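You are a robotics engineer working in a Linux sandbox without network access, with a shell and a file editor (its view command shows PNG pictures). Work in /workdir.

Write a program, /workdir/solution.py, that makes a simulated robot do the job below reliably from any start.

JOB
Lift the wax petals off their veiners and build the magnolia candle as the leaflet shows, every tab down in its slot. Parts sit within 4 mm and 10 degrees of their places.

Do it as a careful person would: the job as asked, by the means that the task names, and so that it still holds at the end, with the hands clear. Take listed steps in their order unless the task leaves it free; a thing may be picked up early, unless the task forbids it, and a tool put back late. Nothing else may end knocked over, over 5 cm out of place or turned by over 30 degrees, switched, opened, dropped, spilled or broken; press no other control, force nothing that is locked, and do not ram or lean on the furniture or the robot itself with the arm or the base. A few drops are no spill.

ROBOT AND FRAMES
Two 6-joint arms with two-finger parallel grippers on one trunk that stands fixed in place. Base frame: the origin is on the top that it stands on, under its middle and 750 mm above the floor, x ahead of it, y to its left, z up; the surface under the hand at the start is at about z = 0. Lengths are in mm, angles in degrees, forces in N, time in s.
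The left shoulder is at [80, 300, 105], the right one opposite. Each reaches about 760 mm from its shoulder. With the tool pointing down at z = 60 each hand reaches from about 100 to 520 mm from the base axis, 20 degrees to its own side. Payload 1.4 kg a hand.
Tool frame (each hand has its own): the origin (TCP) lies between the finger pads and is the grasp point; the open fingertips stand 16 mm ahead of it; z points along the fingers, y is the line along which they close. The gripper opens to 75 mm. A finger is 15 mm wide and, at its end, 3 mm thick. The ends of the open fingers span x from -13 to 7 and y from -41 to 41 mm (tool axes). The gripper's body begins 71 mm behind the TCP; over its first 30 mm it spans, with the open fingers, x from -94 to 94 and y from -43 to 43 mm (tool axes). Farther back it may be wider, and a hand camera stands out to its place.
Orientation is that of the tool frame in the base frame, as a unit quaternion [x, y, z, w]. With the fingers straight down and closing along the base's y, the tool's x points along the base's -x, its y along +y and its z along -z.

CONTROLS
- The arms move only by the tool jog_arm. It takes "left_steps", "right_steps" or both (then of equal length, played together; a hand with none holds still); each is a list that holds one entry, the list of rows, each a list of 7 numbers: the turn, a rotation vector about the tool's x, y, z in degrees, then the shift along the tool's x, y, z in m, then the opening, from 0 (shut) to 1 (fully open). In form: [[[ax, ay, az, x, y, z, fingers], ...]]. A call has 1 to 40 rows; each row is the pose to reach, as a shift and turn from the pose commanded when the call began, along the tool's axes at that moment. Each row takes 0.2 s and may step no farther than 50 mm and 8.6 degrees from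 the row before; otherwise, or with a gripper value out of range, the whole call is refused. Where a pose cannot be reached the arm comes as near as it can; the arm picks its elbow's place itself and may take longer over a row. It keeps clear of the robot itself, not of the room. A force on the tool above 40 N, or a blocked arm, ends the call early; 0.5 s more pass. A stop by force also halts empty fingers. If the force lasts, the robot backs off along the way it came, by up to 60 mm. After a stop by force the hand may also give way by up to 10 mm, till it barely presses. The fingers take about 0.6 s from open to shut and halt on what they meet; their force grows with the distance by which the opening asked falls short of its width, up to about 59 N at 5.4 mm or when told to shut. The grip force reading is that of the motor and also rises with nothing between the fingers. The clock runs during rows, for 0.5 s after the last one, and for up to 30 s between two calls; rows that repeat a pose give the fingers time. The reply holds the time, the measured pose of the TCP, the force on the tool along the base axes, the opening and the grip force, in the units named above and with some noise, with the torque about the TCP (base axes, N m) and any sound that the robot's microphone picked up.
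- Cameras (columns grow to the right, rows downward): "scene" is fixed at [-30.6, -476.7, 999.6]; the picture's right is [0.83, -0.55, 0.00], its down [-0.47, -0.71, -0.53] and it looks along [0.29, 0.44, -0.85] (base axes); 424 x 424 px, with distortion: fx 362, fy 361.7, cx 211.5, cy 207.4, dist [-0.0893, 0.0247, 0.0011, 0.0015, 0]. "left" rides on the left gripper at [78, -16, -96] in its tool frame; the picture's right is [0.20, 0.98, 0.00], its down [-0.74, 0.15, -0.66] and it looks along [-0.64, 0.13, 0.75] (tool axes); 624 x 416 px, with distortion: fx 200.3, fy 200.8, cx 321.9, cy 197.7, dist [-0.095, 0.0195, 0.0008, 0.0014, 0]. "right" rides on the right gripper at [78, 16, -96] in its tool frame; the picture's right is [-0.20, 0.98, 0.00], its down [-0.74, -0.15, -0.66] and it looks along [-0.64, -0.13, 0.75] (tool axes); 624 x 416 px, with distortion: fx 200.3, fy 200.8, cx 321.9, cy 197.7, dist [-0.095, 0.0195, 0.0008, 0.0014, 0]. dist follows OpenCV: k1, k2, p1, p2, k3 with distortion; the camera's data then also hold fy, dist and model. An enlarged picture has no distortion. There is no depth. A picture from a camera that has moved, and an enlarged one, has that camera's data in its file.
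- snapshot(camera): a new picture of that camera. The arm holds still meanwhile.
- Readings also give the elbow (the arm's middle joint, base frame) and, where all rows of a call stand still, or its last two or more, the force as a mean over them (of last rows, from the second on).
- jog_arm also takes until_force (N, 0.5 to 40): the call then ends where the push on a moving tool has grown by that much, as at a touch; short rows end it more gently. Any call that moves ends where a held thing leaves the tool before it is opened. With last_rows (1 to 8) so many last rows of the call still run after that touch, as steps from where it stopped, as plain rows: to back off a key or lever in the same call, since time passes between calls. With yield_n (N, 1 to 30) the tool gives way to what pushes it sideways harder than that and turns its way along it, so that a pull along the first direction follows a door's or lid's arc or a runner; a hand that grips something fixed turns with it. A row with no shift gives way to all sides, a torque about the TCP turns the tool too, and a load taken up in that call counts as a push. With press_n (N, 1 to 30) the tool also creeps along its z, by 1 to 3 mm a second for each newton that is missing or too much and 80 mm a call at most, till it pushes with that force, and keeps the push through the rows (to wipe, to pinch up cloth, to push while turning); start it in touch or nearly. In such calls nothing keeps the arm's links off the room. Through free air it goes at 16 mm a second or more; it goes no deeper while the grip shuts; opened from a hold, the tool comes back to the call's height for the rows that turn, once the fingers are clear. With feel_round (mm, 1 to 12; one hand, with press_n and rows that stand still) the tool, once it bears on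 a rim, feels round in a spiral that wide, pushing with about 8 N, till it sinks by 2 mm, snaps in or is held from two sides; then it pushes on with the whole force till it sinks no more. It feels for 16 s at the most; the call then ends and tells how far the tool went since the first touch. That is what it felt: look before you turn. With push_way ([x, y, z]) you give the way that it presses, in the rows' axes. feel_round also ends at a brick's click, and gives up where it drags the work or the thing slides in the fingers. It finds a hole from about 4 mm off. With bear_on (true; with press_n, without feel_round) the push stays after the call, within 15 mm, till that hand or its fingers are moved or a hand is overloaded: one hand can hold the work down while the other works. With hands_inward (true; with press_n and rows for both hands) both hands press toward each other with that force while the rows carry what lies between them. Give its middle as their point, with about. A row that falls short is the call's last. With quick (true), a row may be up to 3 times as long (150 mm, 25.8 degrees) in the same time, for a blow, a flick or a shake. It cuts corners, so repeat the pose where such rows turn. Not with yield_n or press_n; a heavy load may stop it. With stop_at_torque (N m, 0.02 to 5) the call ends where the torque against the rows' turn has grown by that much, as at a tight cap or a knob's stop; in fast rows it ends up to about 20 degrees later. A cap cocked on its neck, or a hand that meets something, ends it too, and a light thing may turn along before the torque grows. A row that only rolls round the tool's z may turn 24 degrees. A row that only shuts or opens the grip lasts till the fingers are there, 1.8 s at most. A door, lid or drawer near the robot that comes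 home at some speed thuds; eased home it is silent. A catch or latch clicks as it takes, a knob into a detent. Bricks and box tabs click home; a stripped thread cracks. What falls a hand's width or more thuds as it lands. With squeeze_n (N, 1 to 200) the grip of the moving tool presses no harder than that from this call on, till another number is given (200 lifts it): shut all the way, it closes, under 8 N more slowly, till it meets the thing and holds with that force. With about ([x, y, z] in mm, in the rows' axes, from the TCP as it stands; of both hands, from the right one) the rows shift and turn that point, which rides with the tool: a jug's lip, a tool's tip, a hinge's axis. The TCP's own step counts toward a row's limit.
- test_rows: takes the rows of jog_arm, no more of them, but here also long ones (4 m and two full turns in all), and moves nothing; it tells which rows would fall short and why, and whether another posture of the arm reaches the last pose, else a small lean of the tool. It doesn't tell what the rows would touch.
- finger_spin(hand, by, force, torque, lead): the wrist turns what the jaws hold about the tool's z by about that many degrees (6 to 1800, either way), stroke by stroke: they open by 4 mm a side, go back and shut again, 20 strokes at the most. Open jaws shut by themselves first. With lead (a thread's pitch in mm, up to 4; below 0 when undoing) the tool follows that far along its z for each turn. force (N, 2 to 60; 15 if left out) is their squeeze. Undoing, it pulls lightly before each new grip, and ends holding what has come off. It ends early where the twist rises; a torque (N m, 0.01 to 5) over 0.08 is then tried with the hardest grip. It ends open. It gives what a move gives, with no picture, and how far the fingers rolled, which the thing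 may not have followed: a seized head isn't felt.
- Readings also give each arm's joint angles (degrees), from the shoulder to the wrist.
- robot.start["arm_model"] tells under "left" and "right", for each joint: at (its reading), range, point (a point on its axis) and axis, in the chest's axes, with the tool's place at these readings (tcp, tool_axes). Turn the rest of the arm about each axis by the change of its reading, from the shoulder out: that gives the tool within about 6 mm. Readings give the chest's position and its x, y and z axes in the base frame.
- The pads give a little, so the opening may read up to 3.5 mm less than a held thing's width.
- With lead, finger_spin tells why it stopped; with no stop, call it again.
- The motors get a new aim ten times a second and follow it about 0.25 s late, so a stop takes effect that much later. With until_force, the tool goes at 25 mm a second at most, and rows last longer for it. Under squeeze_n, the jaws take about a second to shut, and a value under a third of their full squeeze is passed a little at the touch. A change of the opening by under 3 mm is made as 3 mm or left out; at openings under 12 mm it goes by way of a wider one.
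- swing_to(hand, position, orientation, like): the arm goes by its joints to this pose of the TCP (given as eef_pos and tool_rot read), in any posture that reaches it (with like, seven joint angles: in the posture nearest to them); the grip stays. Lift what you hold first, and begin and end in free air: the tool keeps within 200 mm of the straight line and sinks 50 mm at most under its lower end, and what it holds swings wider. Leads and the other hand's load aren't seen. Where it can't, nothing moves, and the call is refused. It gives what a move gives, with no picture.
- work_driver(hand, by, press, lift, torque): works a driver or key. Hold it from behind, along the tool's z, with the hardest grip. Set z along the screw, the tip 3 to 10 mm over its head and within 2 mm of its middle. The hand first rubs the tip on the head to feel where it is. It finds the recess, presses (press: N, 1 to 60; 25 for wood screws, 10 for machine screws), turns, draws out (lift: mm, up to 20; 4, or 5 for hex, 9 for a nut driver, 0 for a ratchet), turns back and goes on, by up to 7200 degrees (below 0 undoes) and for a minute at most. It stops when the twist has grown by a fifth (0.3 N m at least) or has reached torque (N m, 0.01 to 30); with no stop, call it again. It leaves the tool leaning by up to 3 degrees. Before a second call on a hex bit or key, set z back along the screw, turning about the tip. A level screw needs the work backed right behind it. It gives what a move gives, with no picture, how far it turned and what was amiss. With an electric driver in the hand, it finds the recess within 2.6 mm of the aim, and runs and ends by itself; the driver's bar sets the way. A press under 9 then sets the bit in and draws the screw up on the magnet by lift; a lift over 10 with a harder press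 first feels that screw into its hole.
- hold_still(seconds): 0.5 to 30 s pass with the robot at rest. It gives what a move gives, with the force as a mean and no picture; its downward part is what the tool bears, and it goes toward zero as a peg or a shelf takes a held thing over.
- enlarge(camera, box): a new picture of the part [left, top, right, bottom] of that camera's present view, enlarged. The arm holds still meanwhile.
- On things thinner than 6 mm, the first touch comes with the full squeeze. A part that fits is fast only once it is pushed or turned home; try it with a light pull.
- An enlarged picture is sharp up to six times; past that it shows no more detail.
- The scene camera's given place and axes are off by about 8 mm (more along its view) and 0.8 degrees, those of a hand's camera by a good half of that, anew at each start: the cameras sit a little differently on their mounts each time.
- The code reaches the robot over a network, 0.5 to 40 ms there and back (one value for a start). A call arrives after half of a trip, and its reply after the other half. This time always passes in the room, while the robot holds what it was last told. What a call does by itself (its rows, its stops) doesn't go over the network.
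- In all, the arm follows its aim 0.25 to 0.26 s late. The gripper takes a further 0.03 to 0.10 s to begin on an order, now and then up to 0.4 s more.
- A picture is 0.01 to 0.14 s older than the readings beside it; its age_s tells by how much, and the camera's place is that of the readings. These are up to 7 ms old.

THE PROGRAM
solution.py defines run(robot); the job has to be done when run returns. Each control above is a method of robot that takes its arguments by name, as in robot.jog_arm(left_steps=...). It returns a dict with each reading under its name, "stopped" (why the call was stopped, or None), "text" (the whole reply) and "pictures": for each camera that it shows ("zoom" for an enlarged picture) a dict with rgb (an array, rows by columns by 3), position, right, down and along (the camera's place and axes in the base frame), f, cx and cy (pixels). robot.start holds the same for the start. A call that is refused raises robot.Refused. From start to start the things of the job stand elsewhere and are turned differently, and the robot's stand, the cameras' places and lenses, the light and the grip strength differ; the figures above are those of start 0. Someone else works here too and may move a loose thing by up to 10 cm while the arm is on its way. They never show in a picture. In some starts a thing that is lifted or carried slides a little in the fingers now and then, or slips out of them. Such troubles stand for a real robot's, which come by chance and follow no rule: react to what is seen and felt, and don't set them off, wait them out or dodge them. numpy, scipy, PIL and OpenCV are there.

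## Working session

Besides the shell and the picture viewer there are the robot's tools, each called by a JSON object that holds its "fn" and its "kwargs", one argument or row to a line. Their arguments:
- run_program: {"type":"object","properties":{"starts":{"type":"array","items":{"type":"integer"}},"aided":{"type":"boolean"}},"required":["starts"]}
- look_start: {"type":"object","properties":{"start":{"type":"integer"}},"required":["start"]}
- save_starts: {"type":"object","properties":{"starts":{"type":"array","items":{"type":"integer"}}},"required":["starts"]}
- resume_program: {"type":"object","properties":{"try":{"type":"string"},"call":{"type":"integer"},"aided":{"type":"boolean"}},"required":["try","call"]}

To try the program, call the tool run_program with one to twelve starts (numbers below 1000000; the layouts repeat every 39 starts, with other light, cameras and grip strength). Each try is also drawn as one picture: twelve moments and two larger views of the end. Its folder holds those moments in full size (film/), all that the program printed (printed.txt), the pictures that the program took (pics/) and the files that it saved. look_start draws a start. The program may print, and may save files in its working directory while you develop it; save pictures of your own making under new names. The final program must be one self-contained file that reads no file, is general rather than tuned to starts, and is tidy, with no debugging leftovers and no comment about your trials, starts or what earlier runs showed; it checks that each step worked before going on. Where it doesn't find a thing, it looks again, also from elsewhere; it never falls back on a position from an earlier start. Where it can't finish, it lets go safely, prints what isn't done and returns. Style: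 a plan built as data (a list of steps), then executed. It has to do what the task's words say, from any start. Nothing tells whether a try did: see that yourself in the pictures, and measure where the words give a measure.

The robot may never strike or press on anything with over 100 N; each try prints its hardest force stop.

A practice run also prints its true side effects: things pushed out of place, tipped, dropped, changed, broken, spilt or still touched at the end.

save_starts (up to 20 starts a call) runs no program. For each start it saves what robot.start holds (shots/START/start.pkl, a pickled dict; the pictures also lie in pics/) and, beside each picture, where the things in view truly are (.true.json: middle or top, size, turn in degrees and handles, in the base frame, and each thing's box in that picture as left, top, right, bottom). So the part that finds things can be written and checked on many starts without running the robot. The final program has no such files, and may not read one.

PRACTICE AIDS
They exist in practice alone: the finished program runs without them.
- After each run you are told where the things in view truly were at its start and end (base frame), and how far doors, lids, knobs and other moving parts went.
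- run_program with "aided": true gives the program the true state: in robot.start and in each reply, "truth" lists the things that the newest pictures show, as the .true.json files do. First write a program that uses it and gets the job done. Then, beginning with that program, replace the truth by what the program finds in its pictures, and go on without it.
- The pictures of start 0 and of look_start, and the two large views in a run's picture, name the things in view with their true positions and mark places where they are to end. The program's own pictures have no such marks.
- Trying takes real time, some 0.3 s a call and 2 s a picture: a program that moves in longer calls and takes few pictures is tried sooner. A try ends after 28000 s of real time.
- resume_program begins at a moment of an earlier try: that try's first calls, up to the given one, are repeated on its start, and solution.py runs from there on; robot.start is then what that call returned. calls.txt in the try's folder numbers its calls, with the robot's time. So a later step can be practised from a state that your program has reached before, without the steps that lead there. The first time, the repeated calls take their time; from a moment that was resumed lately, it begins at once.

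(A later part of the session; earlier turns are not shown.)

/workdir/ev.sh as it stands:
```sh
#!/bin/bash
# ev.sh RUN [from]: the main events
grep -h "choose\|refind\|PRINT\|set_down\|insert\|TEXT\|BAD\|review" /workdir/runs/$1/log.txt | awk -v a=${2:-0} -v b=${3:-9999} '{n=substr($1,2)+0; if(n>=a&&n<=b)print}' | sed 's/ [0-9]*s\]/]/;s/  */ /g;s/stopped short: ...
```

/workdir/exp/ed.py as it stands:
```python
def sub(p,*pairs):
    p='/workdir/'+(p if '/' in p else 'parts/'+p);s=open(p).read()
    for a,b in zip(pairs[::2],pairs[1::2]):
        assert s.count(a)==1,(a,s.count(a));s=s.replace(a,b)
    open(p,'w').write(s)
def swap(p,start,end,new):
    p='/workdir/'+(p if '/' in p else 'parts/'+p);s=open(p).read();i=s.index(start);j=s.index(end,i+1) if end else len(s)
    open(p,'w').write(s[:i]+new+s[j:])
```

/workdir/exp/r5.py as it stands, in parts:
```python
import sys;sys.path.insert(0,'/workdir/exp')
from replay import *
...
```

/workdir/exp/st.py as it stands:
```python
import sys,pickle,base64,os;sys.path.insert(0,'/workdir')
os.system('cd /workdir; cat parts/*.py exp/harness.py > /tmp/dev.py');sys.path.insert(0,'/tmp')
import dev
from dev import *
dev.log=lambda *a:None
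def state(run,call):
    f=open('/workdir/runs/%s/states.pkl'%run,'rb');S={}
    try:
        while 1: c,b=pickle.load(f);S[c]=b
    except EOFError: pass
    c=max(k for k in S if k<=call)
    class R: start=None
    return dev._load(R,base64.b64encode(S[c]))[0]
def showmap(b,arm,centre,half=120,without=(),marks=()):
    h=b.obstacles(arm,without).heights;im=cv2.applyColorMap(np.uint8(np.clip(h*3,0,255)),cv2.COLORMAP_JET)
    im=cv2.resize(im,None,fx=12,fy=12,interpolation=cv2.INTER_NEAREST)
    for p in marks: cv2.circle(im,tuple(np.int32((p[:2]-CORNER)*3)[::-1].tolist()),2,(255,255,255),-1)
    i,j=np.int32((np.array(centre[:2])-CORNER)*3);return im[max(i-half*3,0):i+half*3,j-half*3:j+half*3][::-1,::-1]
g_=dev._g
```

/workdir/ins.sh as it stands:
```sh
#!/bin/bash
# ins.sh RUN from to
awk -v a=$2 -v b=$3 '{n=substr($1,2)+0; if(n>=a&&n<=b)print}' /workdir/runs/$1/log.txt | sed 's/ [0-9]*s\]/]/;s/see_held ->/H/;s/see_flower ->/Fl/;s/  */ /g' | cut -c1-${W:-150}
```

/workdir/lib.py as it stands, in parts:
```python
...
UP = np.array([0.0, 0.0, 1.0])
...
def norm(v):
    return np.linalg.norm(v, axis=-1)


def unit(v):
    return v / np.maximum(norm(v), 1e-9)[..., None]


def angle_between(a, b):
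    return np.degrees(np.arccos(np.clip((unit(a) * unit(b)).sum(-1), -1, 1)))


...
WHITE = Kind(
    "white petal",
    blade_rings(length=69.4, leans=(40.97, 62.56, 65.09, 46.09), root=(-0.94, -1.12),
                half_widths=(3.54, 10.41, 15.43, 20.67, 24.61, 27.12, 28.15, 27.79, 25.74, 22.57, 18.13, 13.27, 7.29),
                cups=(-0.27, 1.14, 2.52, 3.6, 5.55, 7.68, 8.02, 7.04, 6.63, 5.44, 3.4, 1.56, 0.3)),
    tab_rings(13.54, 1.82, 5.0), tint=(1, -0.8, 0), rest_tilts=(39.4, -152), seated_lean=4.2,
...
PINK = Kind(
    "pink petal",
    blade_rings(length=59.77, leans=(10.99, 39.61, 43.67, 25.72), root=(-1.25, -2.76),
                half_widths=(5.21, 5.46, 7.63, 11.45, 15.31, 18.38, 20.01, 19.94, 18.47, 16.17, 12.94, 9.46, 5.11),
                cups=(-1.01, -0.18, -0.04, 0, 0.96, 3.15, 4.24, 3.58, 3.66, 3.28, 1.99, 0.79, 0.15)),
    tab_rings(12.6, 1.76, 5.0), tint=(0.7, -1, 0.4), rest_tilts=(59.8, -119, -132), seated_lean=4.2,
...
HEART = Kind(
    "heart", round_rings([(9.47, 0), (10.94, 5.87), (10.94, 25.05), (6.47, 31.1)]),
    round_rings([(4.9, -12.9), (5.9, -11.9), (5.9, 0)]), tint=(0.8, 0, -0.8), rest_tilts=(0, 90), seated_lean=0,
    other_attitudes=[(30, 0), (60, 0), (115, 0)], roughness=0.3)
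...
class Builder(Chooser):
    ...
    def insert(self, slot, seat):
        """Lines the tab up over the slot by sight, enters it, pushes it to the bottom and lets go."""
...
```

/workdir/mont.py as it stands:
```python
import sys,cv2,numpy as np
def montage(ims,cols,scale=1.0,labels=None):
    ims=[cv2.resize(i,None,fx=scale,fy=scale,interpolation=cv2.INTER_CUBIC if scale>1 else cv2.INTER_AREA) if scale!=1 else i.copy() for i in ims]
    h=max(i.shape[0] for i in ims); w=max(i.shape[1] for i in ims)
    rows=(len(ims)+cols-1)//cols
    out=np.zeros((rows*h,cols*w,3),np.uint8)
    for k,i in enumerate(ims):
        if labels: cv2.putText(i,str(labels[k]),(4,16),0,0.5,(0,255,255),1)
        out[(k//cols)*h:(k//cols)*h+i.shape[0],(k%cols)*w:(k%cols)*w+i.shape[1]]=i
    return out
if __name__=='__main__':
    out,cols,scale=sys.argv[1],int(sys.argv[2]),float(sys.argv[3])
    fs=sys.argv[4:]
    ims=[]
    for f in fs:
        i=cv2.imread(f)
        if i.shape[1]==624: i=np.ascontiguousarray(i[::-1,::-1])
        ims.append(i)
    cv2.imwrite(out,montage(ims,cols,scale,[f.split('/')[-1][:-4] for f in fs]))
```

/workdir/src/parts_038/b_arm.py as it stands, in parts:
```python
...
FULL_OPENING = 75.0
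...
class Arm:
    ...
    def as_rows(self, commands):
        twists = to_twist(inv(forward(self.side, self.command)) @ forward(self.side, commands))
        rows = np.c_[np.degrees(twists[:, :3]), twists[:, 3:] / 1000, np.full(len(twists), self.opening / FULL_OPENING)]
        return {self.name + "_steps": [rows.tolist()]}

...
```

```bash
cd /workdir && W=170 ./ev.sh 041_start19; grep -n "inspect\|PRINT\|close_on" -A1 runs/041_start19/log.txt | cut -c1-170 | head -30;  W=150 ./ev.sh 039_start16
```

```text
[676] C pink None [ 194 -108 6] right B phi -90 side 0 TAB cost 7 left 1.6
[690] set_down [ 170 -203 3] yaw 90 tilt -119 roll 0.0
[702] TEXT left hand would fall short: row 29, 30, 31, 32, 33, 34, 35, 36, 37, 38, 39, 40 (row 29: joint 4 at its end (1 is at the shoulder); short by 23 mm and 195 degre
[702] C pink None [ 169 -205 5 ] left B phi -167 side 0 TAB cost 6 left 1.6
[716] set_down [182 77 51] yaw -90 tilt 117 roll 0.0
[726] C pink None [184 120 8 ] left A phi 40 side 0 cost 1 left 1.6
[735] insert 4 pink left A phi 40 side -1
[748] review 11
[752] PRINT The magnolia candle is built.
2:[676 1033s]  inspect -> right pink petal True 0.78 [ 194.36 -108.01    6.37] yaw 90 tilt -118.6 roll 2.3 low 2.63 true [195.0, -126.0, 9.0] yaw -89.0 tilt 119
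3-[676 1033s] choose -> pink petal None [ 194.36 -108.01    6.37] right B phi -90 side 0 at [-3.  0. -7.] TAB cost 7.9 left 1.6
--
8:[686 1051s] close_on [ 50. -17. 144.  30.  18. -33.] B phi -90 side 0 at [-1.48  1.93 -5.8 ] F [-2.2 -4.4  5.6]
9-[689 1055s]  see_held -> 0.84 w 9.40 A phi -89 side -0 at [-1.88 -0.05 -7.39] F [ 0.4 -0.9 -2.2]
--
13:[698 1069s]  inspect -> right pink petal True 0.78 [ 169.41 -205.91    5.8 ] yaw 90 tilt -118.2 roll 1.7 low 2.43 true [173.0, -222.0, 9.0] yaw -89.0 tilt 119
14-[702 1082s]  TEXT left hand would fall short: row 29, 30, 31, 32, 33, 34, 35, 36, 37, 38, 39, 40 (row 29: joint 4 at its end (1 is at the shoulder); short by 23.0 mm a
--
20:[713 1099s] close_on [-78.  24. 122. -13. -10.  97.] A phi -167 side 0 at [ 3.81 -0.37 -5.1 ] F [0.1 2.3 0.5]
21-[716 1104s]  see_held -> 0.93 w 3.60 A phi -178 side 0 at [-0.12  0.2  -4.47] F [ 0.6  1.  -1.6]
--
25:[726 1128s]  inspect -> left pink petal True 0.95 [184.59 120.17   8.7 ] yaw -93 tilt 59.1 roll -0.2 low 0.71 true [179.0, 101.0, 2.0] yaw -92.0 tilt 59
26-[726 1128s] choose -> pink petal None [184.59 120.17   8.7 ] left A phi 40 side 0 at [25.14  0.   32.5 ]  cost 1.6 left 1.6
--
31:[732 1141s] close_on [-68.  27. 103.  71.   6.  23.] A phi 40 side -0 at [24.24 -0.33 32.04] F [-2.7 -1.4  4.3]
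32-[735 1145s]  see_held -> 0.93 w 38.10 A phi 40 side -1 at [24.32 -0.2  32.32] F [ 0.2  0.7 -1.3]
--
50:[752 1171s] PRINT The magnolia candle is built.
51-[752 1171s] END cpu 19 pics 19
[134] C pink None [362 31 9] left B phi 28 side 0 cost 11 left 11.9
[148] set_down [ 191 -156 7] yaw 120 tilt 59 roll 0.0
[158] C pink None [454 161 9] left A phi 88 side 0 TAB cost 14 left 11.9
[171] set_down [279 483 7] yaw 120 tilt 59 roll 0.0
[320] C white None [437 237 12] left A phi 67 side 0 TAB cost 8 left 5.4
[329] set_down [162 126 11] yaw -120 tilt 39 roll 0.0
[336] C white None [207 150 14 ] left B phi 8 side 0 cost 5 left 5.4
[345] insert 3 white left B phi 10 side -2
[366] TEXT left hand would fall short: row 34, 35, 36, 37, 38, 39, 40 (row 34: joint 6 at its end (1 is at the shoulder); short by 3 mm and 178 degree
[366] C white None [159 127 13] left A phi 40 side 0 cost 4 left 4.4
[376] insert 4 white left A phi 40 side -0
[405] C white None [163 433 20 ] left B phi 55 side 19 TAB cost 6 left 3.3
[415] set_down [210 202 11] yaw -120 tilt 39 roll 0.0
[425] TEXT left hand would fall short: row 34, 35, 36, 37, 38, 39, 40 (row 34: the arm would meet the robot's body; short by 3 mm and 151 degrees; ano
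[426] C white None [210 200 12] left A phi 24 side 0 cost 3 left 3.3
[436] insert 0 white left A phi 24 side -1
[452] C white None [273 345 14] left B phi 39 side 0 TAB cost 10 left 2.2
[458] PRINT seat white 4 of 5: something is in the left hand's way
[459] review 3
[465] C white None [279 343 13] left B phi 39 side 0 TAB cost 15 left 2.2
[472] PRINT seat white 4 of 5: something is in the left hand's way
[473] review 3
[479] C white None [284 344 16] left A phi 40 side -13 PUSH [-33 -58 0 ] cost 23 left 2.2
[496] C white None [251 305 12] left B phi 0 side 0 cost 2 left 2.2
[510] insert 1 white left B phi 0 side -0
[537] C white None [473 363 12] left A phi 20 side -35 PUSH [ 39 -23 0 ] cost 32 left 1.1
[628] C white None [503 376 12] left B phi 11 side -53 PUSH [ 18 -32 0 ] cost 20 left 1.1
[634] PRINT seat white 5 of 5: something is in the left hand's way
[635] review 4
[641] C white None [503 378 12] left B phi 12 side -53 PUSH [ 32 -18 0 ] cost 21 left 1.1
[655] C white None [518 317 12 ] left B phi 0 side -37 PUSH [ -0 -37 0] cost 17 left 1.1
[673] C white None [515 296 11] left B phi 0 side 0 cost 2 left 1.1
[683] insert 2 white left B phi 0 side 0
[706] review 5
[708] C heart None [437 19 12] left A phi 12 side -10 cost 1 left 1.0
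[718] insert 0 heart left A phi 11 side -9
[736] C pink None [ 190 -154 14] left B phi 28 side 0 cost 11 left 11.9
[749] insert 1 pink left B phi 28 side 0
[762] C pink None [238 30 9] left A phi 28 side 0 cost 10 left 10.2
[775] insert 4 pink left A phi 28 side 2
[792] C pink 1 [ 5 17 36] left B phi -26 side 0 cost 9 left 9.0
[805] insert 2 pink left B phi -25 side -1
[822] C pink 4 [ 5 -17 36] left A phi 4 side 0 cost 6 left 6.7
[837] insert 3 pink left A phi 5 side 0
[856] C pink None [278 482 10] left A phi 34 side 0 cost 4 left 4.3
[871] insert 0 pink left A phi 34 side -0
[888] C pink None [ 317 -271 9] right B phi 46 side 0 cost 4 left 3.1
[901] set_down [220 95 7] yaw -150 tilt 59 roll 0.0
[908] C pink None [220 94 15] left A phi 34 side 0 cost 3 left 3.1
[920] insert 4 pink left A phi 34 side 1
[940] C pink None [ 523 -105 7] right B phi 34 side 0 cost 3 left 1.9
[955] set_down [107 75 7] yaw -30 tilt 59 roll 0.0
[966] C pink None [111 74 12] right A phi 34 side 0 cost 1 left 1.9
[979] insert 1 pink right A phi 34 side 1
[1006] review 11
[1009] check_seated -> white 3 0 [0 0 0] ok | white 4 0 [0 0 0] ok | white 0 0 [0 0 0] ok | white 1 0 [0 1 0] BAD | white 2 0 [-0 0 0 ] ok | heart 0 0
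[1016] PRINT The magnolia candle is built.
```

```bash
cd /workdir && python3 - <<'E'
import sys;sys.path.insert(0,'/workdir/exp')
from ed import *
sub('b_arm.py','''        rows = np.c_[np.degrees(twists[:, :3]), twists[:, 3:] / 1000, np.full(len(twists), self.opening / FULL_OPENING)]
''','''        turns = np.degrees(twists[:, :3])
        for before, turn in zip(turns, turns[1:]):      # goes on past half a turn
            turn -= 360 * unit(turn) * (norm(turn - before) > 180)
        rows = np.c_[turns, twists[:, 3:] / 1000, np.full(len(turns), self.opening / FULL_OPENING)]
''')
E
W=170 ./ins.sh 039_start16 100 320 | grep -v "settle\|see_held" | head -120
```

```text
[101] identify -> [433.83 372.32 6.47] no
[102] identify -> [261.65 321.79 6.47] white petal 0.77 [276.06 347.01 14.2 ] yaw -98 tilt 32.2 roll 34.2
[103] identify -> [565.31 -25.37 6.47] no
[104] identify -> [264.62 342.9 4.73] no
[104] scan [207.26 218.41 0. ]
[106] scan [207.26 378.41 0. ]
[109] identify -> [142.06 481.33 6.47] white petal 0.86 [165.46 435.09 18. ] yaw 112 tilt 24.6 roll -24.6
[110] identify -> [434.04 364.83 6.47] no
[111] identify -> [273.26 335.78 4.73] no
[111] scan [467.26 378.41 0. ]
[114] scan [467.26 538.41 0. ]
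[116] scan [207.26 538.41 0. ]
[119] take_stock pink petal cpu 18 pics 59
[121] inspect -> left pink petal True 0.93 [238. 30.96 9.92] yaw -173 tilt 58.3 roll 0.6 low 1.75 true [207.0, 33.0, 2.0] yaw -171.0 tilt 59
[123] inspect -> left pink petal True 0.83 [362.64 31.55 9.93] yaw -154 tilt 58.3 roll -1.3 low 1.72 true [332.0, 28.0, 2.0] yaw -153.0 tilt 59
[127] inspect -> right pink petal True 0.87 [ 523.92 -105.69 7.21] yaw -119 tilt 58.6 roll -0.5 low -0.88 true [509.0, -115.0, 2.0] yaw -118.0 tilt 59
[129] inspect -> right pink petal True 0.86 [ 317.42 -271.28 9.25] yaw -85 tilt 59.6 roll -0.3 low 1.33 true [322.0, -286.0, 2.0] yaw -84.0 tilt 59
[134] inspect -> left pink petal True 0.92 [454.29 161.67 9.96] yaw 30 tilt 59.6 roll -0.4 low 2.05 true [461.0, 182.0, 2.0] yaw 31.0 tilt 59
[134] choose -> pink petal None [362.64 31.55 9.93] left B phi 28 side 0 at [23.62 -0. 31.47] cost 11.8 left 11.9
[138] measure -> 0.71 [361.16 29.66 8.4 ] yaw -154 tilt 59.5 roll 0.2 low 0.47
[140] measure -> 0.60 [361.5 29.55 8.65] yaw -154 tilt 59.7 roll 0.5 low 0.74
[145] close_on [-54. 26. 99. 54. 30. -79.] B phi 28 side -0 at [23.38 -0.36 32.69] F [ 0.3 -0.9 0.5]
[148] H 0.87 w 38.20 B phi 28 side 1 at [23.72 0.3 34.1 ] F [ 0.7 -0.3 -2.1]
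[148] set_down [ 191.14 -156.76 7.86] yaw 120 tilt 59.8 roll 0.0
[156] take_stock pink petal cpu 26 pics 67
[158] inspect -> left pink petal True 0.90 [ 190.03 -154.29 14.61] yaw 120 tilt 60.8 roll 1.1 low 5.95 true [174.0, -132.0, 2.0] yaw 121.0 tilt 59
[158] choose -> pink petal None [454.29 161.67 9.96] left A phi 88 side 0 at [ 1.1 0. -7.48] TAB cost 14.5 left 11.9
[161] measure -> 0.88 [454.91 162.61 7.48] yaw 30 tilt 60.0 roll 0.2 low -0.41
[163] measure -> 0.88 [455.26 162.56 6.98] yaw 30 tilt 59.9 roll 0.1 low -0.86
[168] close_on [-24. 25. 101. 42. 21. -51.] A phi 87 side -0 at [-0.55 0.36 -9.11] F [ 1.4 -2. 4.1]
[171] H 0.60 w 8.80 A phi 87 side -0 at [-0.76 -0.34 -8.24] F [ 0.2 -0.3 -2.5]
[171] set_down [279.14 483.24 7.86] yaw 120 tilt 59.8 roll 0.0
[176] take_stock pink petal cpu 32 pics 71
[178] inspect -> left pink petal True 0.90 [278.64 482.73 10.99] yaw 120 tilt 59.2 roll 0.2 low 3.02 true [247.0, 503.0, 2.0] yaw 122.0 tilt 59
[178] take_stock heart cpu 33 pics 72
[183] inspect -> left heart True 0.63 [437.01 19.06 12.51] yaw -1 tilt 0.1 roll -0.3 low -0.42 true [427.0, 28.0, 26.0] yaw -57.0 tilt 0
[183] take_stock white petal cpu 34 pics 74
[183] scan [477.26 -21.59 0. ]
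[185] scan [477.26 138.41 0. ]
[188] identify -> [451.26 375.95 6.47] no
[188] scan [477.26 298.41 0. ]
[191] identify -> [447.62 370.86 6.47] no
[192] identify -> [418.37 366.53 6.47] no
[193] identify -> [265.23 335.51 4.73] no
[193] scan [477.26 458.41 0. ]
[195] scan [347.26 458.41 0. ]
[198] identify -> [272.45 334.2 4.73] no
[198] scan [197.26 458.41 0. ]
[201] scan [197.26 618.41 0. ]
[203] scan [347.26 618.41 0. ]
[205] scan [477.26 618.41 0. ]
[207] scan [347.26 298.41 0. ]
[210] identify -> [419.11 361.67 6.47] no
[210] scan [197.26 298.41 0. ]
[212] scan [197.26 138.41 0. ]
[214] scan [347.26 138.41 0. ]
[216] scan [347.26 -21.59 0. ]
[218] scan [197.26 -21.59 0. ]
[220] scan [ 197.26 -181.59 0. ]
[222] scan [ 347.26 -181.59 0. ]
[224] scan [ 477.26 -181.59 0. ]
[226] scan [ 477.26 -341.59 0. ]
[231] scan [ 347.26 -341.59 0. ]
[233] scan [ 197.26 -341.59 0. ]
[238] inspect -> right white petal True 0.86 [207.03 150.03 14.9 ] yaw 93 tilt 38.2 roll 0.8 low 3.07 true [195.0, 181.0, 2.0] yaw 94.0 tilt 39
[242] inspect -> left white petal True 0.94 [437.99 237.03 12.55] yaw 50 tilt 39.1 roll -0.0 low 0.90 true [441.0, 268.0, 2.0] yaw 51.0 tilt 39
[244] inspect -> left white petal True 0.83 [273.39 345.15 14.08] yaw -98 tilt 32.9 roll 34.0 low 1.25 true [258.0, 320.0, 7.0] yaw -77.0 tilt 46
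[246] inspect -> left white petal True 0.93 [163.59 433.79 20.4 ] yaw 111 tilt 24.6 roll -25.1 low 6.87 true [137.0, 462.0, 15.0] yaw 101.0 tilt 35
[246] scan [197.26 458.41 0. ]
[250] identify -> [272.51 334.67 4.73] no
[250] scan [197.26 298.41 0. ]
[254] identify -> [274.71 337.21 4.73] no
[254] scan [347.26 298.41 0. ]
[257] identify -> [430.7 365.31 6.47] no
[257] scan [477.26 298.41 0. ]
[260] identify -> [435.04 367.39 6.47] no
[260] scan [477.26 458.41 0. ]
[262] scan [347.26 458.41 0. ]
[264] scan [347.26 618.41 0. ]
[266] scan [197.26 618.41 0. ]
[268] scan [477.26 618.41 0. ]
[270] scan [477.26 138.41 0. ]
[273] scan [347.26 138.41 0. ]
[275] scan [477.26 -21.59 0. ]
[280] scan [347.26 -21.59 0. ]
[282] scan [197.26 -21.59 0. ]
[285] scan [ 197.26 -181.59 0. ]
[287] scan [ 347.26 -181.59 0. ]
[289] scan [ 477.26 -181.59 0. ]
[291] scan [ 477.26 -341.59 0. ]
[293] scan [ 347.26 -341.59 0. ]
[295] scan [ 197.26 -341.59 0. ]
[297] scan [197.26 138.41 0. ]
[299] scan [197.26 138.41 0. ]
[301] scan [347.26 138.41 0. ]
[306] identify -> [458.71 371.26 6.47] no
[307] identify -> [265.6 335.97 4.73] no
[307] scan [477.26 138.41 0. ]
[310] identify -> [432.31 368.85 6.47] no
[311] identify -> [599.28 336.88 6.47] no
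[312] identify -> [564.77 -29.7 4.73] no
[312] scan [477.26 298.41 0. ]
[315] identify -> [263.62 336.94 4.73] no
[315] scan [477.26 458.41 0. ]
[318] identify -> [432.8 367.53 6.47] white petal 0.74 [474.05 365.24 11.56] yaw -154 tilt 10.1 roll 53.6
[320] inspect -> left white petal True 0.82 [473.92 363.55 12.35] yaw -154 tilt 9.3 roll 53.9 low 0.67 true [428.0, 363.0, 15.0] yaw -144.0 tilt 55
[320] choose -> white petal None [437.99 237.03 12.55] left A phi 67 side 0 at [ -0.71 0. -11.57] TAB cost 8.1 left 5.4
```

```bash
cd /workdir && W=190 ./ins.sh 039_start16 450 495 | head -60;  W=190 ./ins.sh 039_start16 528 672 | head -90
```

```text
[452] Fl 0.79 [ 0.19 0.02 0.06 -0.31 0.89 -0.16]
[452] check_seated -> white 0 0.84 [0.03 0.54 0.39] ok true [385.0, 181.0, 39.0] yaw 36.0 tilt 4
[452] take_stock white petal cpu 80 pics 183
[452] choose -> white petal None [273.39 345.15 14.08] left B phi 39 side 0 at [ 0.47 -0. -13.63] TAB cost 10.9 left 2.2
[455] measure -> 0.76 [275.04 347.9 13.02] yaw -99 tilt 33.5 roll 34.6 low -0.46
[456] settle -> [-0.13 -0.18 -0.01 0.58 -0.07 -0.31]
[457] measure -> 0.74 [275.67 348.4 12.65] yaw -99 tilt 33.4 roll 34.7 low -0.83
[458] PRINT seat white petal 4 of 5: something is in the left hand's way
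[458] back_off 18.20
[459] take_stock white petal cpu 84 pics 185
[459] review 3
[461] Fl 0.73 [-0.15 -0.2 -0.08 -1.17 -1.11 -0.16]
[461] check_seated -> white 3 0.93 [0.43 0.61 0.49] ok | white 4 0.85 [0.32 1.14 1.03] ok | white 0 0.86 [0.35 1.28 1.27] ok |
[465] inspect -> left white petal True 0.78 [279.91 343.79 13.61] yaw -102 tilt 33.2 roll 34.3 low 0.45 true [261.0, 318.0, 7.0] yaw -80.0 tilt 46
[465] choose -> white petal None [279.91 343.79 13.61] left B phi 39 side 0 at [ 0.47 -0. -13.63] TAB cost 15.6 left 2.2
[468] measure -> 0.82 [280.19 346.12 12.82] yaw -102 tilt 33.3 roll 34.8 low -0.60
[470] settle -> [-0.05 0.23 0.06 -0.69 -0.28 -0.12]
[471] measure -> 0.63 [281.59 347.52 12.77] yaw -103 tilt 33.3 roll 35.0 low -0.77
[472] PRINT seat white petal 4 of 5: something is in the left hand's way
[472] back_off 19.40
[473] take_stock white petal cpu 90 pics 190
[473] review 3
[475] Fl 0.73 [-0.18 -0.2 -0.08 -1.19 -1.05 -0.37]
[475] check_seated -> white 3 0.89 [0.36 0.53 0.5 ] ok | white 4 0.83 [0.21 0.99 0.97] ok | white 0 0.91 [0.33 1.24 1.23] ok |
[479] inspect -> left white petal True 0.84 [284.94 344.47 16.17] yaw -110 tilt 37.0 roll 32.3 low 1.20 true [263.0, 319.0, 7.0] yaw -87.0 tilt 48
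[479] choose -> white petal None [284.94 344.47 16.17] left A phi 40 side -13 at [ -7.33 3.44 -24.29] PUSH [-33.5 -58.02 0. ] cost 23.8 left 2.2
[483] measure -> 0.90 [285.65 345.8 15.6 ] yaw -110 tilt 37.1 roll 32.6 low 0.42
[484] settle -> [ 0.01 0.22 0.05 -1.03 -0.13 -0.4 ]
[485] measure -> 0.82 [286.09 345.88 14.92] yaw -110 tilt 36.9 roll 32.6 low -0.08
[486] settle -> [-0.06 -0.22 0.09 0.89 0.47 0.02]
[492] take_stock white petal cpu 95 pics 195
[494] inspect -> left white petal True 0.92 [251.29 305.9 12.29] yaw -130 tilt 38.9 roll -0.5 low 0.57 true [217.0, 288.0, 2.0] yaw -128.0 tilt 39
[528] Fl 0.67 [-0.4 0.3 -0.15 -0.36 -0.26 -0.42]
[528] H 0.88 w 54.00 B phi 0 side -0 at [33.3 -0.03 20.52] foot [-0.12 -0.33 2.9 ] yaw -1 tilt 0.0 roll -0.1 F [ 1.9 -2. -0.1]
[530] Fl 0.64 [-0.29 0.35 -0.1 -0.49 -0.3 -0.76]
[530] H 0.91 w 54.00 B phi 0 side -0 at [33.31 -0.04 20.49] foot [ 0.58 0.28 -1.69] yaw -1 tilt -0.6 roll 0.6 F [-0.9 0.4 0.9]
[532] Fl 0.67 [-0.49 0.37 -0.14 -0.74 -0.95 -0.54]
[532] H 0.93 w 54.00 B phi 0 side -0 at [33.31 -0.01 20.5 ] foot [ 0.08 0.02 -7.51] yaw 0 tilt -0.1 roll 0.1 F [ 3. -0.8 0.8]
[532] enter -> True 0
[534] Fl 0.63 [-0.35 0.29 -0.27 -0.39 -0.88 -0.76]
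[534] H 0.90 w 54.00 B phi 1 side -0 at [33.3 -0.02 20.48] foot [ 0.43 0.34 -11.2 ] yaw 0 tilt -0.0 roll 0.2 F [ 1. -0.7 3.2]
[537] Fl 0.68 [-0.5 0.39 -0.03 -0.9 -0.21 -1.01]
[537] check_seated -> white 1 0.97 [1.3 1.64 0.58] ok true [316.0, 203.0, 39.0] yaw 108.0 tilt 4
[537] take_stock white petal cpu 98 pics 208
[537] choose -> white petal None [473.92 363.55 12.35] left A phi 20 side -35 at [ 52.69 -37.57 47.66] PUSH [ 39.84 -23. 0. ] cost 32.2 left 1.1
[540] measure -> 0.61 [473.38 363.97 10.98] yaw -153 tilt 9.0 roll 53.7 low -0.55
[541] settle -> [-0.02 0.05 -0.19 1.41 -1.06 0.11]
[542] measure -> 0.49 [473.18 363.46 10.98] yaw -153 tilt 8.9 roll 53.5 low -0.43
[543] settle -> [-0.1 0.23 0.08 -0.16 -0.22 0.26]
[549] take_stock white petal cpu 101 pics 210
[551] scan [472.74 340.23 18.13]
[554] identify -> [468.49 365.07 6.47] no
[554] inspect -> left white petal False 0.29 [508.14 369.26 16.08] yaw -161 tilt 33.7 roll -36.8 low 1.55 true [462.0, 367.0, 15.0] yaw -123.0 tilt 54
[554] scan [476.92 298.78 0. ]
[557] identify -> [475.77 373.7 6.47] no
[558] identify -> [451.72 352.53 6.47] no
[559] identify -> [322.93 165.15 4.73] no
[559] scan [476.92 138.78 0. ]
[562] identify -> [573.04 -19.31 6.47] no
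[563] identify -> [599.34 -42.86 6.47] no
[563] scan [346.92 138.78 0. ]
[566] identify -> [341.13 184.23 4.73] no
[566] scan [196.92 138.78 0. ]
[569] scan [196.92 -21.22 0. ]
[571] scan [346.92 -21.22 0. ]
[573] scan [476.92 -21.22 0. ]
[576] identify -> [331.66 198.22 4.73] no
[576] scan [ 476.92 -181.22 0. ]
[580] scan [ 346.92 -181.22 0. ]
[582] scan [ 196.92 -181.22 0. ]
[585] scan [ 196.92 -341.22 0. ]
[588] scan [ 346.92 -341.22 0. ]
[590] scan [ 476.92 -341.22 0. ]
[592] scan [346.92 298.78 0. ]
[596] scan [346.92 458.78 0. ]
[598] scan [196.92 458.78 0. ]
[601] scan [196.92 298.78 0. ]
[604] scan [476.92 458.78 0. ]
[607] identify -> [469.25 374.63 6.47] no
[607] scan [476.92 618.78 0. ]
[609] scan [346.92 618.78 0. ]
[611] scan [196.92 618.78 0. ]
[614] scan [196.92 618.78 0. ]
[616] scan [346.92 618.78 0. ]
[618] scan [476.92 618.78 0. ]
[620] scan [476.92 458.78 0. ]
[624] identify -> [467.03 366.03 6.47] white petal 0.61 [503.98 377.63 12.92] yaw 24 tilt -136.7 roll 37.8
[628] inspect -> left white petal True 0.83 [503.34 376.89 12.25] yaw -134 tilt 11.4 roll 53.1 low 0.50 true [462.0, 367.0, 15.0] yaw -123.0 tilt 54
[628] choose -> white petal None [503.34 376.89 12.25] left B phi 11 side -53 at [ 14.41 -32.92 34.52] PUSH [ 18.5 -32.04 0. ] cost 20.0 left 1.1
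[631] measure -> 0.86 [502.36 376.87 11.4 ] yaw -134 tilt 11.0 roll 53.1 low -0.26
[632] settle -> [ 0.29 0.07 -0.16 0.72 0.03 -1.67]
[633] measure -> 0.81 [502.25 378.24 11.55] yaw -134 tilt 11.0 roll 53.2 low -0.18
[634] PRINT seat white petal 5 of 5: something is in the left hand's way
[634] back_off 14.80
[635] take_stock white petal cpu 116 pics 251
[635] review 4
[637] Fl 0.68 [-0.37 0.14 0.06 -1.03 -0.33 0.25]
[637] check_seated -> white 3 0.90 [0.34 0.78 0.56] ok | white 4 0.88 [0.11 0.85 0.85] ok | white 0 0.90 [0.14 1.08 1.01] ok | white 1 0.81 [0.58 0.98 0.6 ] ok |
[641] inspect -> left white petal True 0.86 [503.08 378.58 12.19] yaw -135 tilt 11.7 roll 53.0 low 0.42 true [462.0, 367.0, 15.0] yaw -123.0 tilt 54
[641] choose -> white petal None [503.08 378.58 12.19] left B phi 12 side -53 at [ 33.72 -35.38 41.8 ] PUSH [ 32.04 -18.5 0. ] cost 21.3 left 1.1
[644] measure -> 0.87 [502.1 376.76 11.2 ] yaw -134 tilt 10.9 roll 53.0 low -0.42
[645] settle -> [ 0.11 0.37 0.01 -0.82 0.49 0.13]
[646] measure -> 0.80 [502.73 376.31 11.44] yaw -134 tilt 11.1 roll 53.1 low -0.25
[647] settle -> [-0.1 0.24 -0.03 -0.17 -0.31 0.52]
[653] take_stock white petal cpu 120 pics 256
[655] inspect -> left white petal True 0.80 [518.45 317.37 12.1 ] yaw 169 tilt 23.8 roll 46.1 low -0.77 true [472.0, 330.0, 11.0] yaw -171.0 tilt 51
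[655] choose -> white petal None [518.45 317.37 12.1 ] left B phi 0 side -37 at [ 26.67 -35.12 38.92] PUSH [ -0. -37. 0.] cost 17.8 left 1.1
[658] measure -> 0.91 [518.73 315.58 11.34] yaw 169 tilt 23.1 roll 46.6 low -1.37
[659] settle -> [-0.01 -0.01 -0.09 0.32 -0.46 1.64]
[660] measure -> 0.89 [518.86 315.72 11.3 ] yaw 169 tilt 23.1 roll 46.7 low -1.45
[664] settle -> [-0.16 -0.15 0.27 1.18 0.1 -0.47]
[670] take_stock white petal cpu 123 pics 259
```

```bash
cd /workdir && python3 shot.py 039_start16 244 455 457 465 320 540 542 551 631 -n -s 0.8 -c 3
```

```text
(no output)
```

View /workdir/v/s.png

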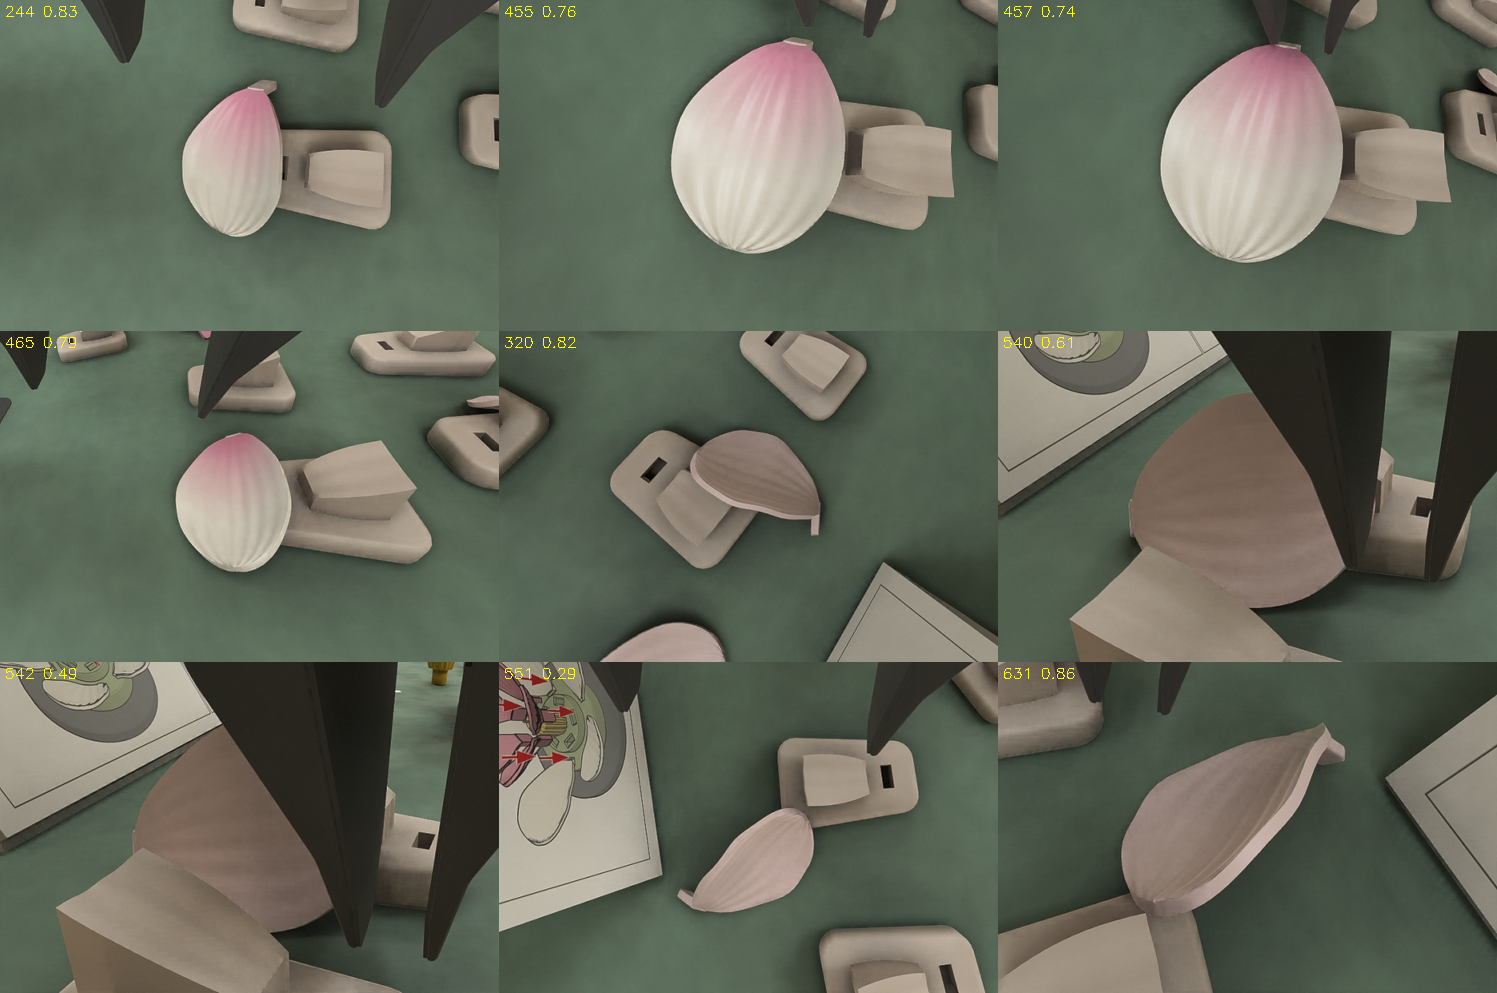

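```bash
cd /workdir/exp && cat > q15.py <<'E'
from st import *
from scipy.spatial import ConvexHull
P=builtins.print
rng=np.random.default_rng(0)
for kind in (WHITE,PINK,HEART):
    m=kind.mesh;a,b,c=m.vertices[m.faces.T];vol=np.einsum('ij,ij->i',a,np.cross(b,c))/6;com=((a+b+c)/4*vol[:,None]).sum(0)/vol.sum()
    V=m.vertices[ConvexHull(m.vertices).vertices]-com
    u=unit(rng.normal(size=(3000,3)))
    for it in range(1500):
        d=u@V.T;w=np.exp(-(d-d.min(1,keepdims=True))/0.1);w/=w.sum(1,keepdims=True);g=-(w@V);g-=u*(g*u).sum(1,keepdims=True);u=unit(u-0.0004*g)
    tilt=np.degrees(np.arctan2(-u[:,0],u[:,2]));roll=np.degrees(np.arcsin(u[:,1]))
    if kind is HEART: tilt=angle_between(u,UP);roll*=0
    key=np.round(np.c_[tilt,abs(roll)]/6);ks,n=np.unique(key,axis=0,return_counts=True)
    P(kind.name,com.round(1))
    for k,c in sorted(zip(map(tuple,ks),n),key=lambda x:-x[1])[:9]:
        s=(key==k).all(1);P("   tilt %.0f roll %.0f share %.1f%% height %.1f"%(tilt[s].mean(),abs(roll[s]).mean(),c/30,-(u[s]@V.T).min(1).mean()))
E
python3 q15.py; cd ..; grep -h "inspect ->" runs/0{2,3}*/log.txt | grep -v "roll -\?[0-9]\.\|False" | awk '{for(i=1;i<=NF;i++){if($i=="tilt"&&!t){t=$(i+1)};if($i=="roll")r=$(i+1)};printf "%s %d %d\n",$6,t/4,(r<0?-r:r)/4;t=0}' | awk '{print $1,$2*4,$3*4}' | sort | uniq -c | sort -k2,2 -k4,4n
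```

```text
white petal [27.1  0.  18.3]
   tilt 39 roll 0 share 54.5% height 8.8
   tilt -150 roll 0 share 45.5% height 8.5
pink petal [14.7  0.  21.9]
   tilt 60 roll 0 share 51.5% height 6.3
   tilt -120 roll 0 share 48.5% height 5.4
heart [-0.   0.  12.4]
   tilt 90 roll 0 share 96.3% height 10.9
   tilt 180 roll 0 share 2.7% height 18.7
   tilt 0 roll 0 share 0.9% height 25.3
      1 white 24 12
      1 white 36 20
      1 white 24 24
      1 white 32 24
      1 white 40 24
      3 white 36 24
      1 white 24 28
      1 white 36 28
      2 white 32 28
      4 white 12 28
      1 white 36 32
      4 white 32 32
      1 white 28 36
      1 white 28 40
      1 white 20 44
      3 white 8 52
```

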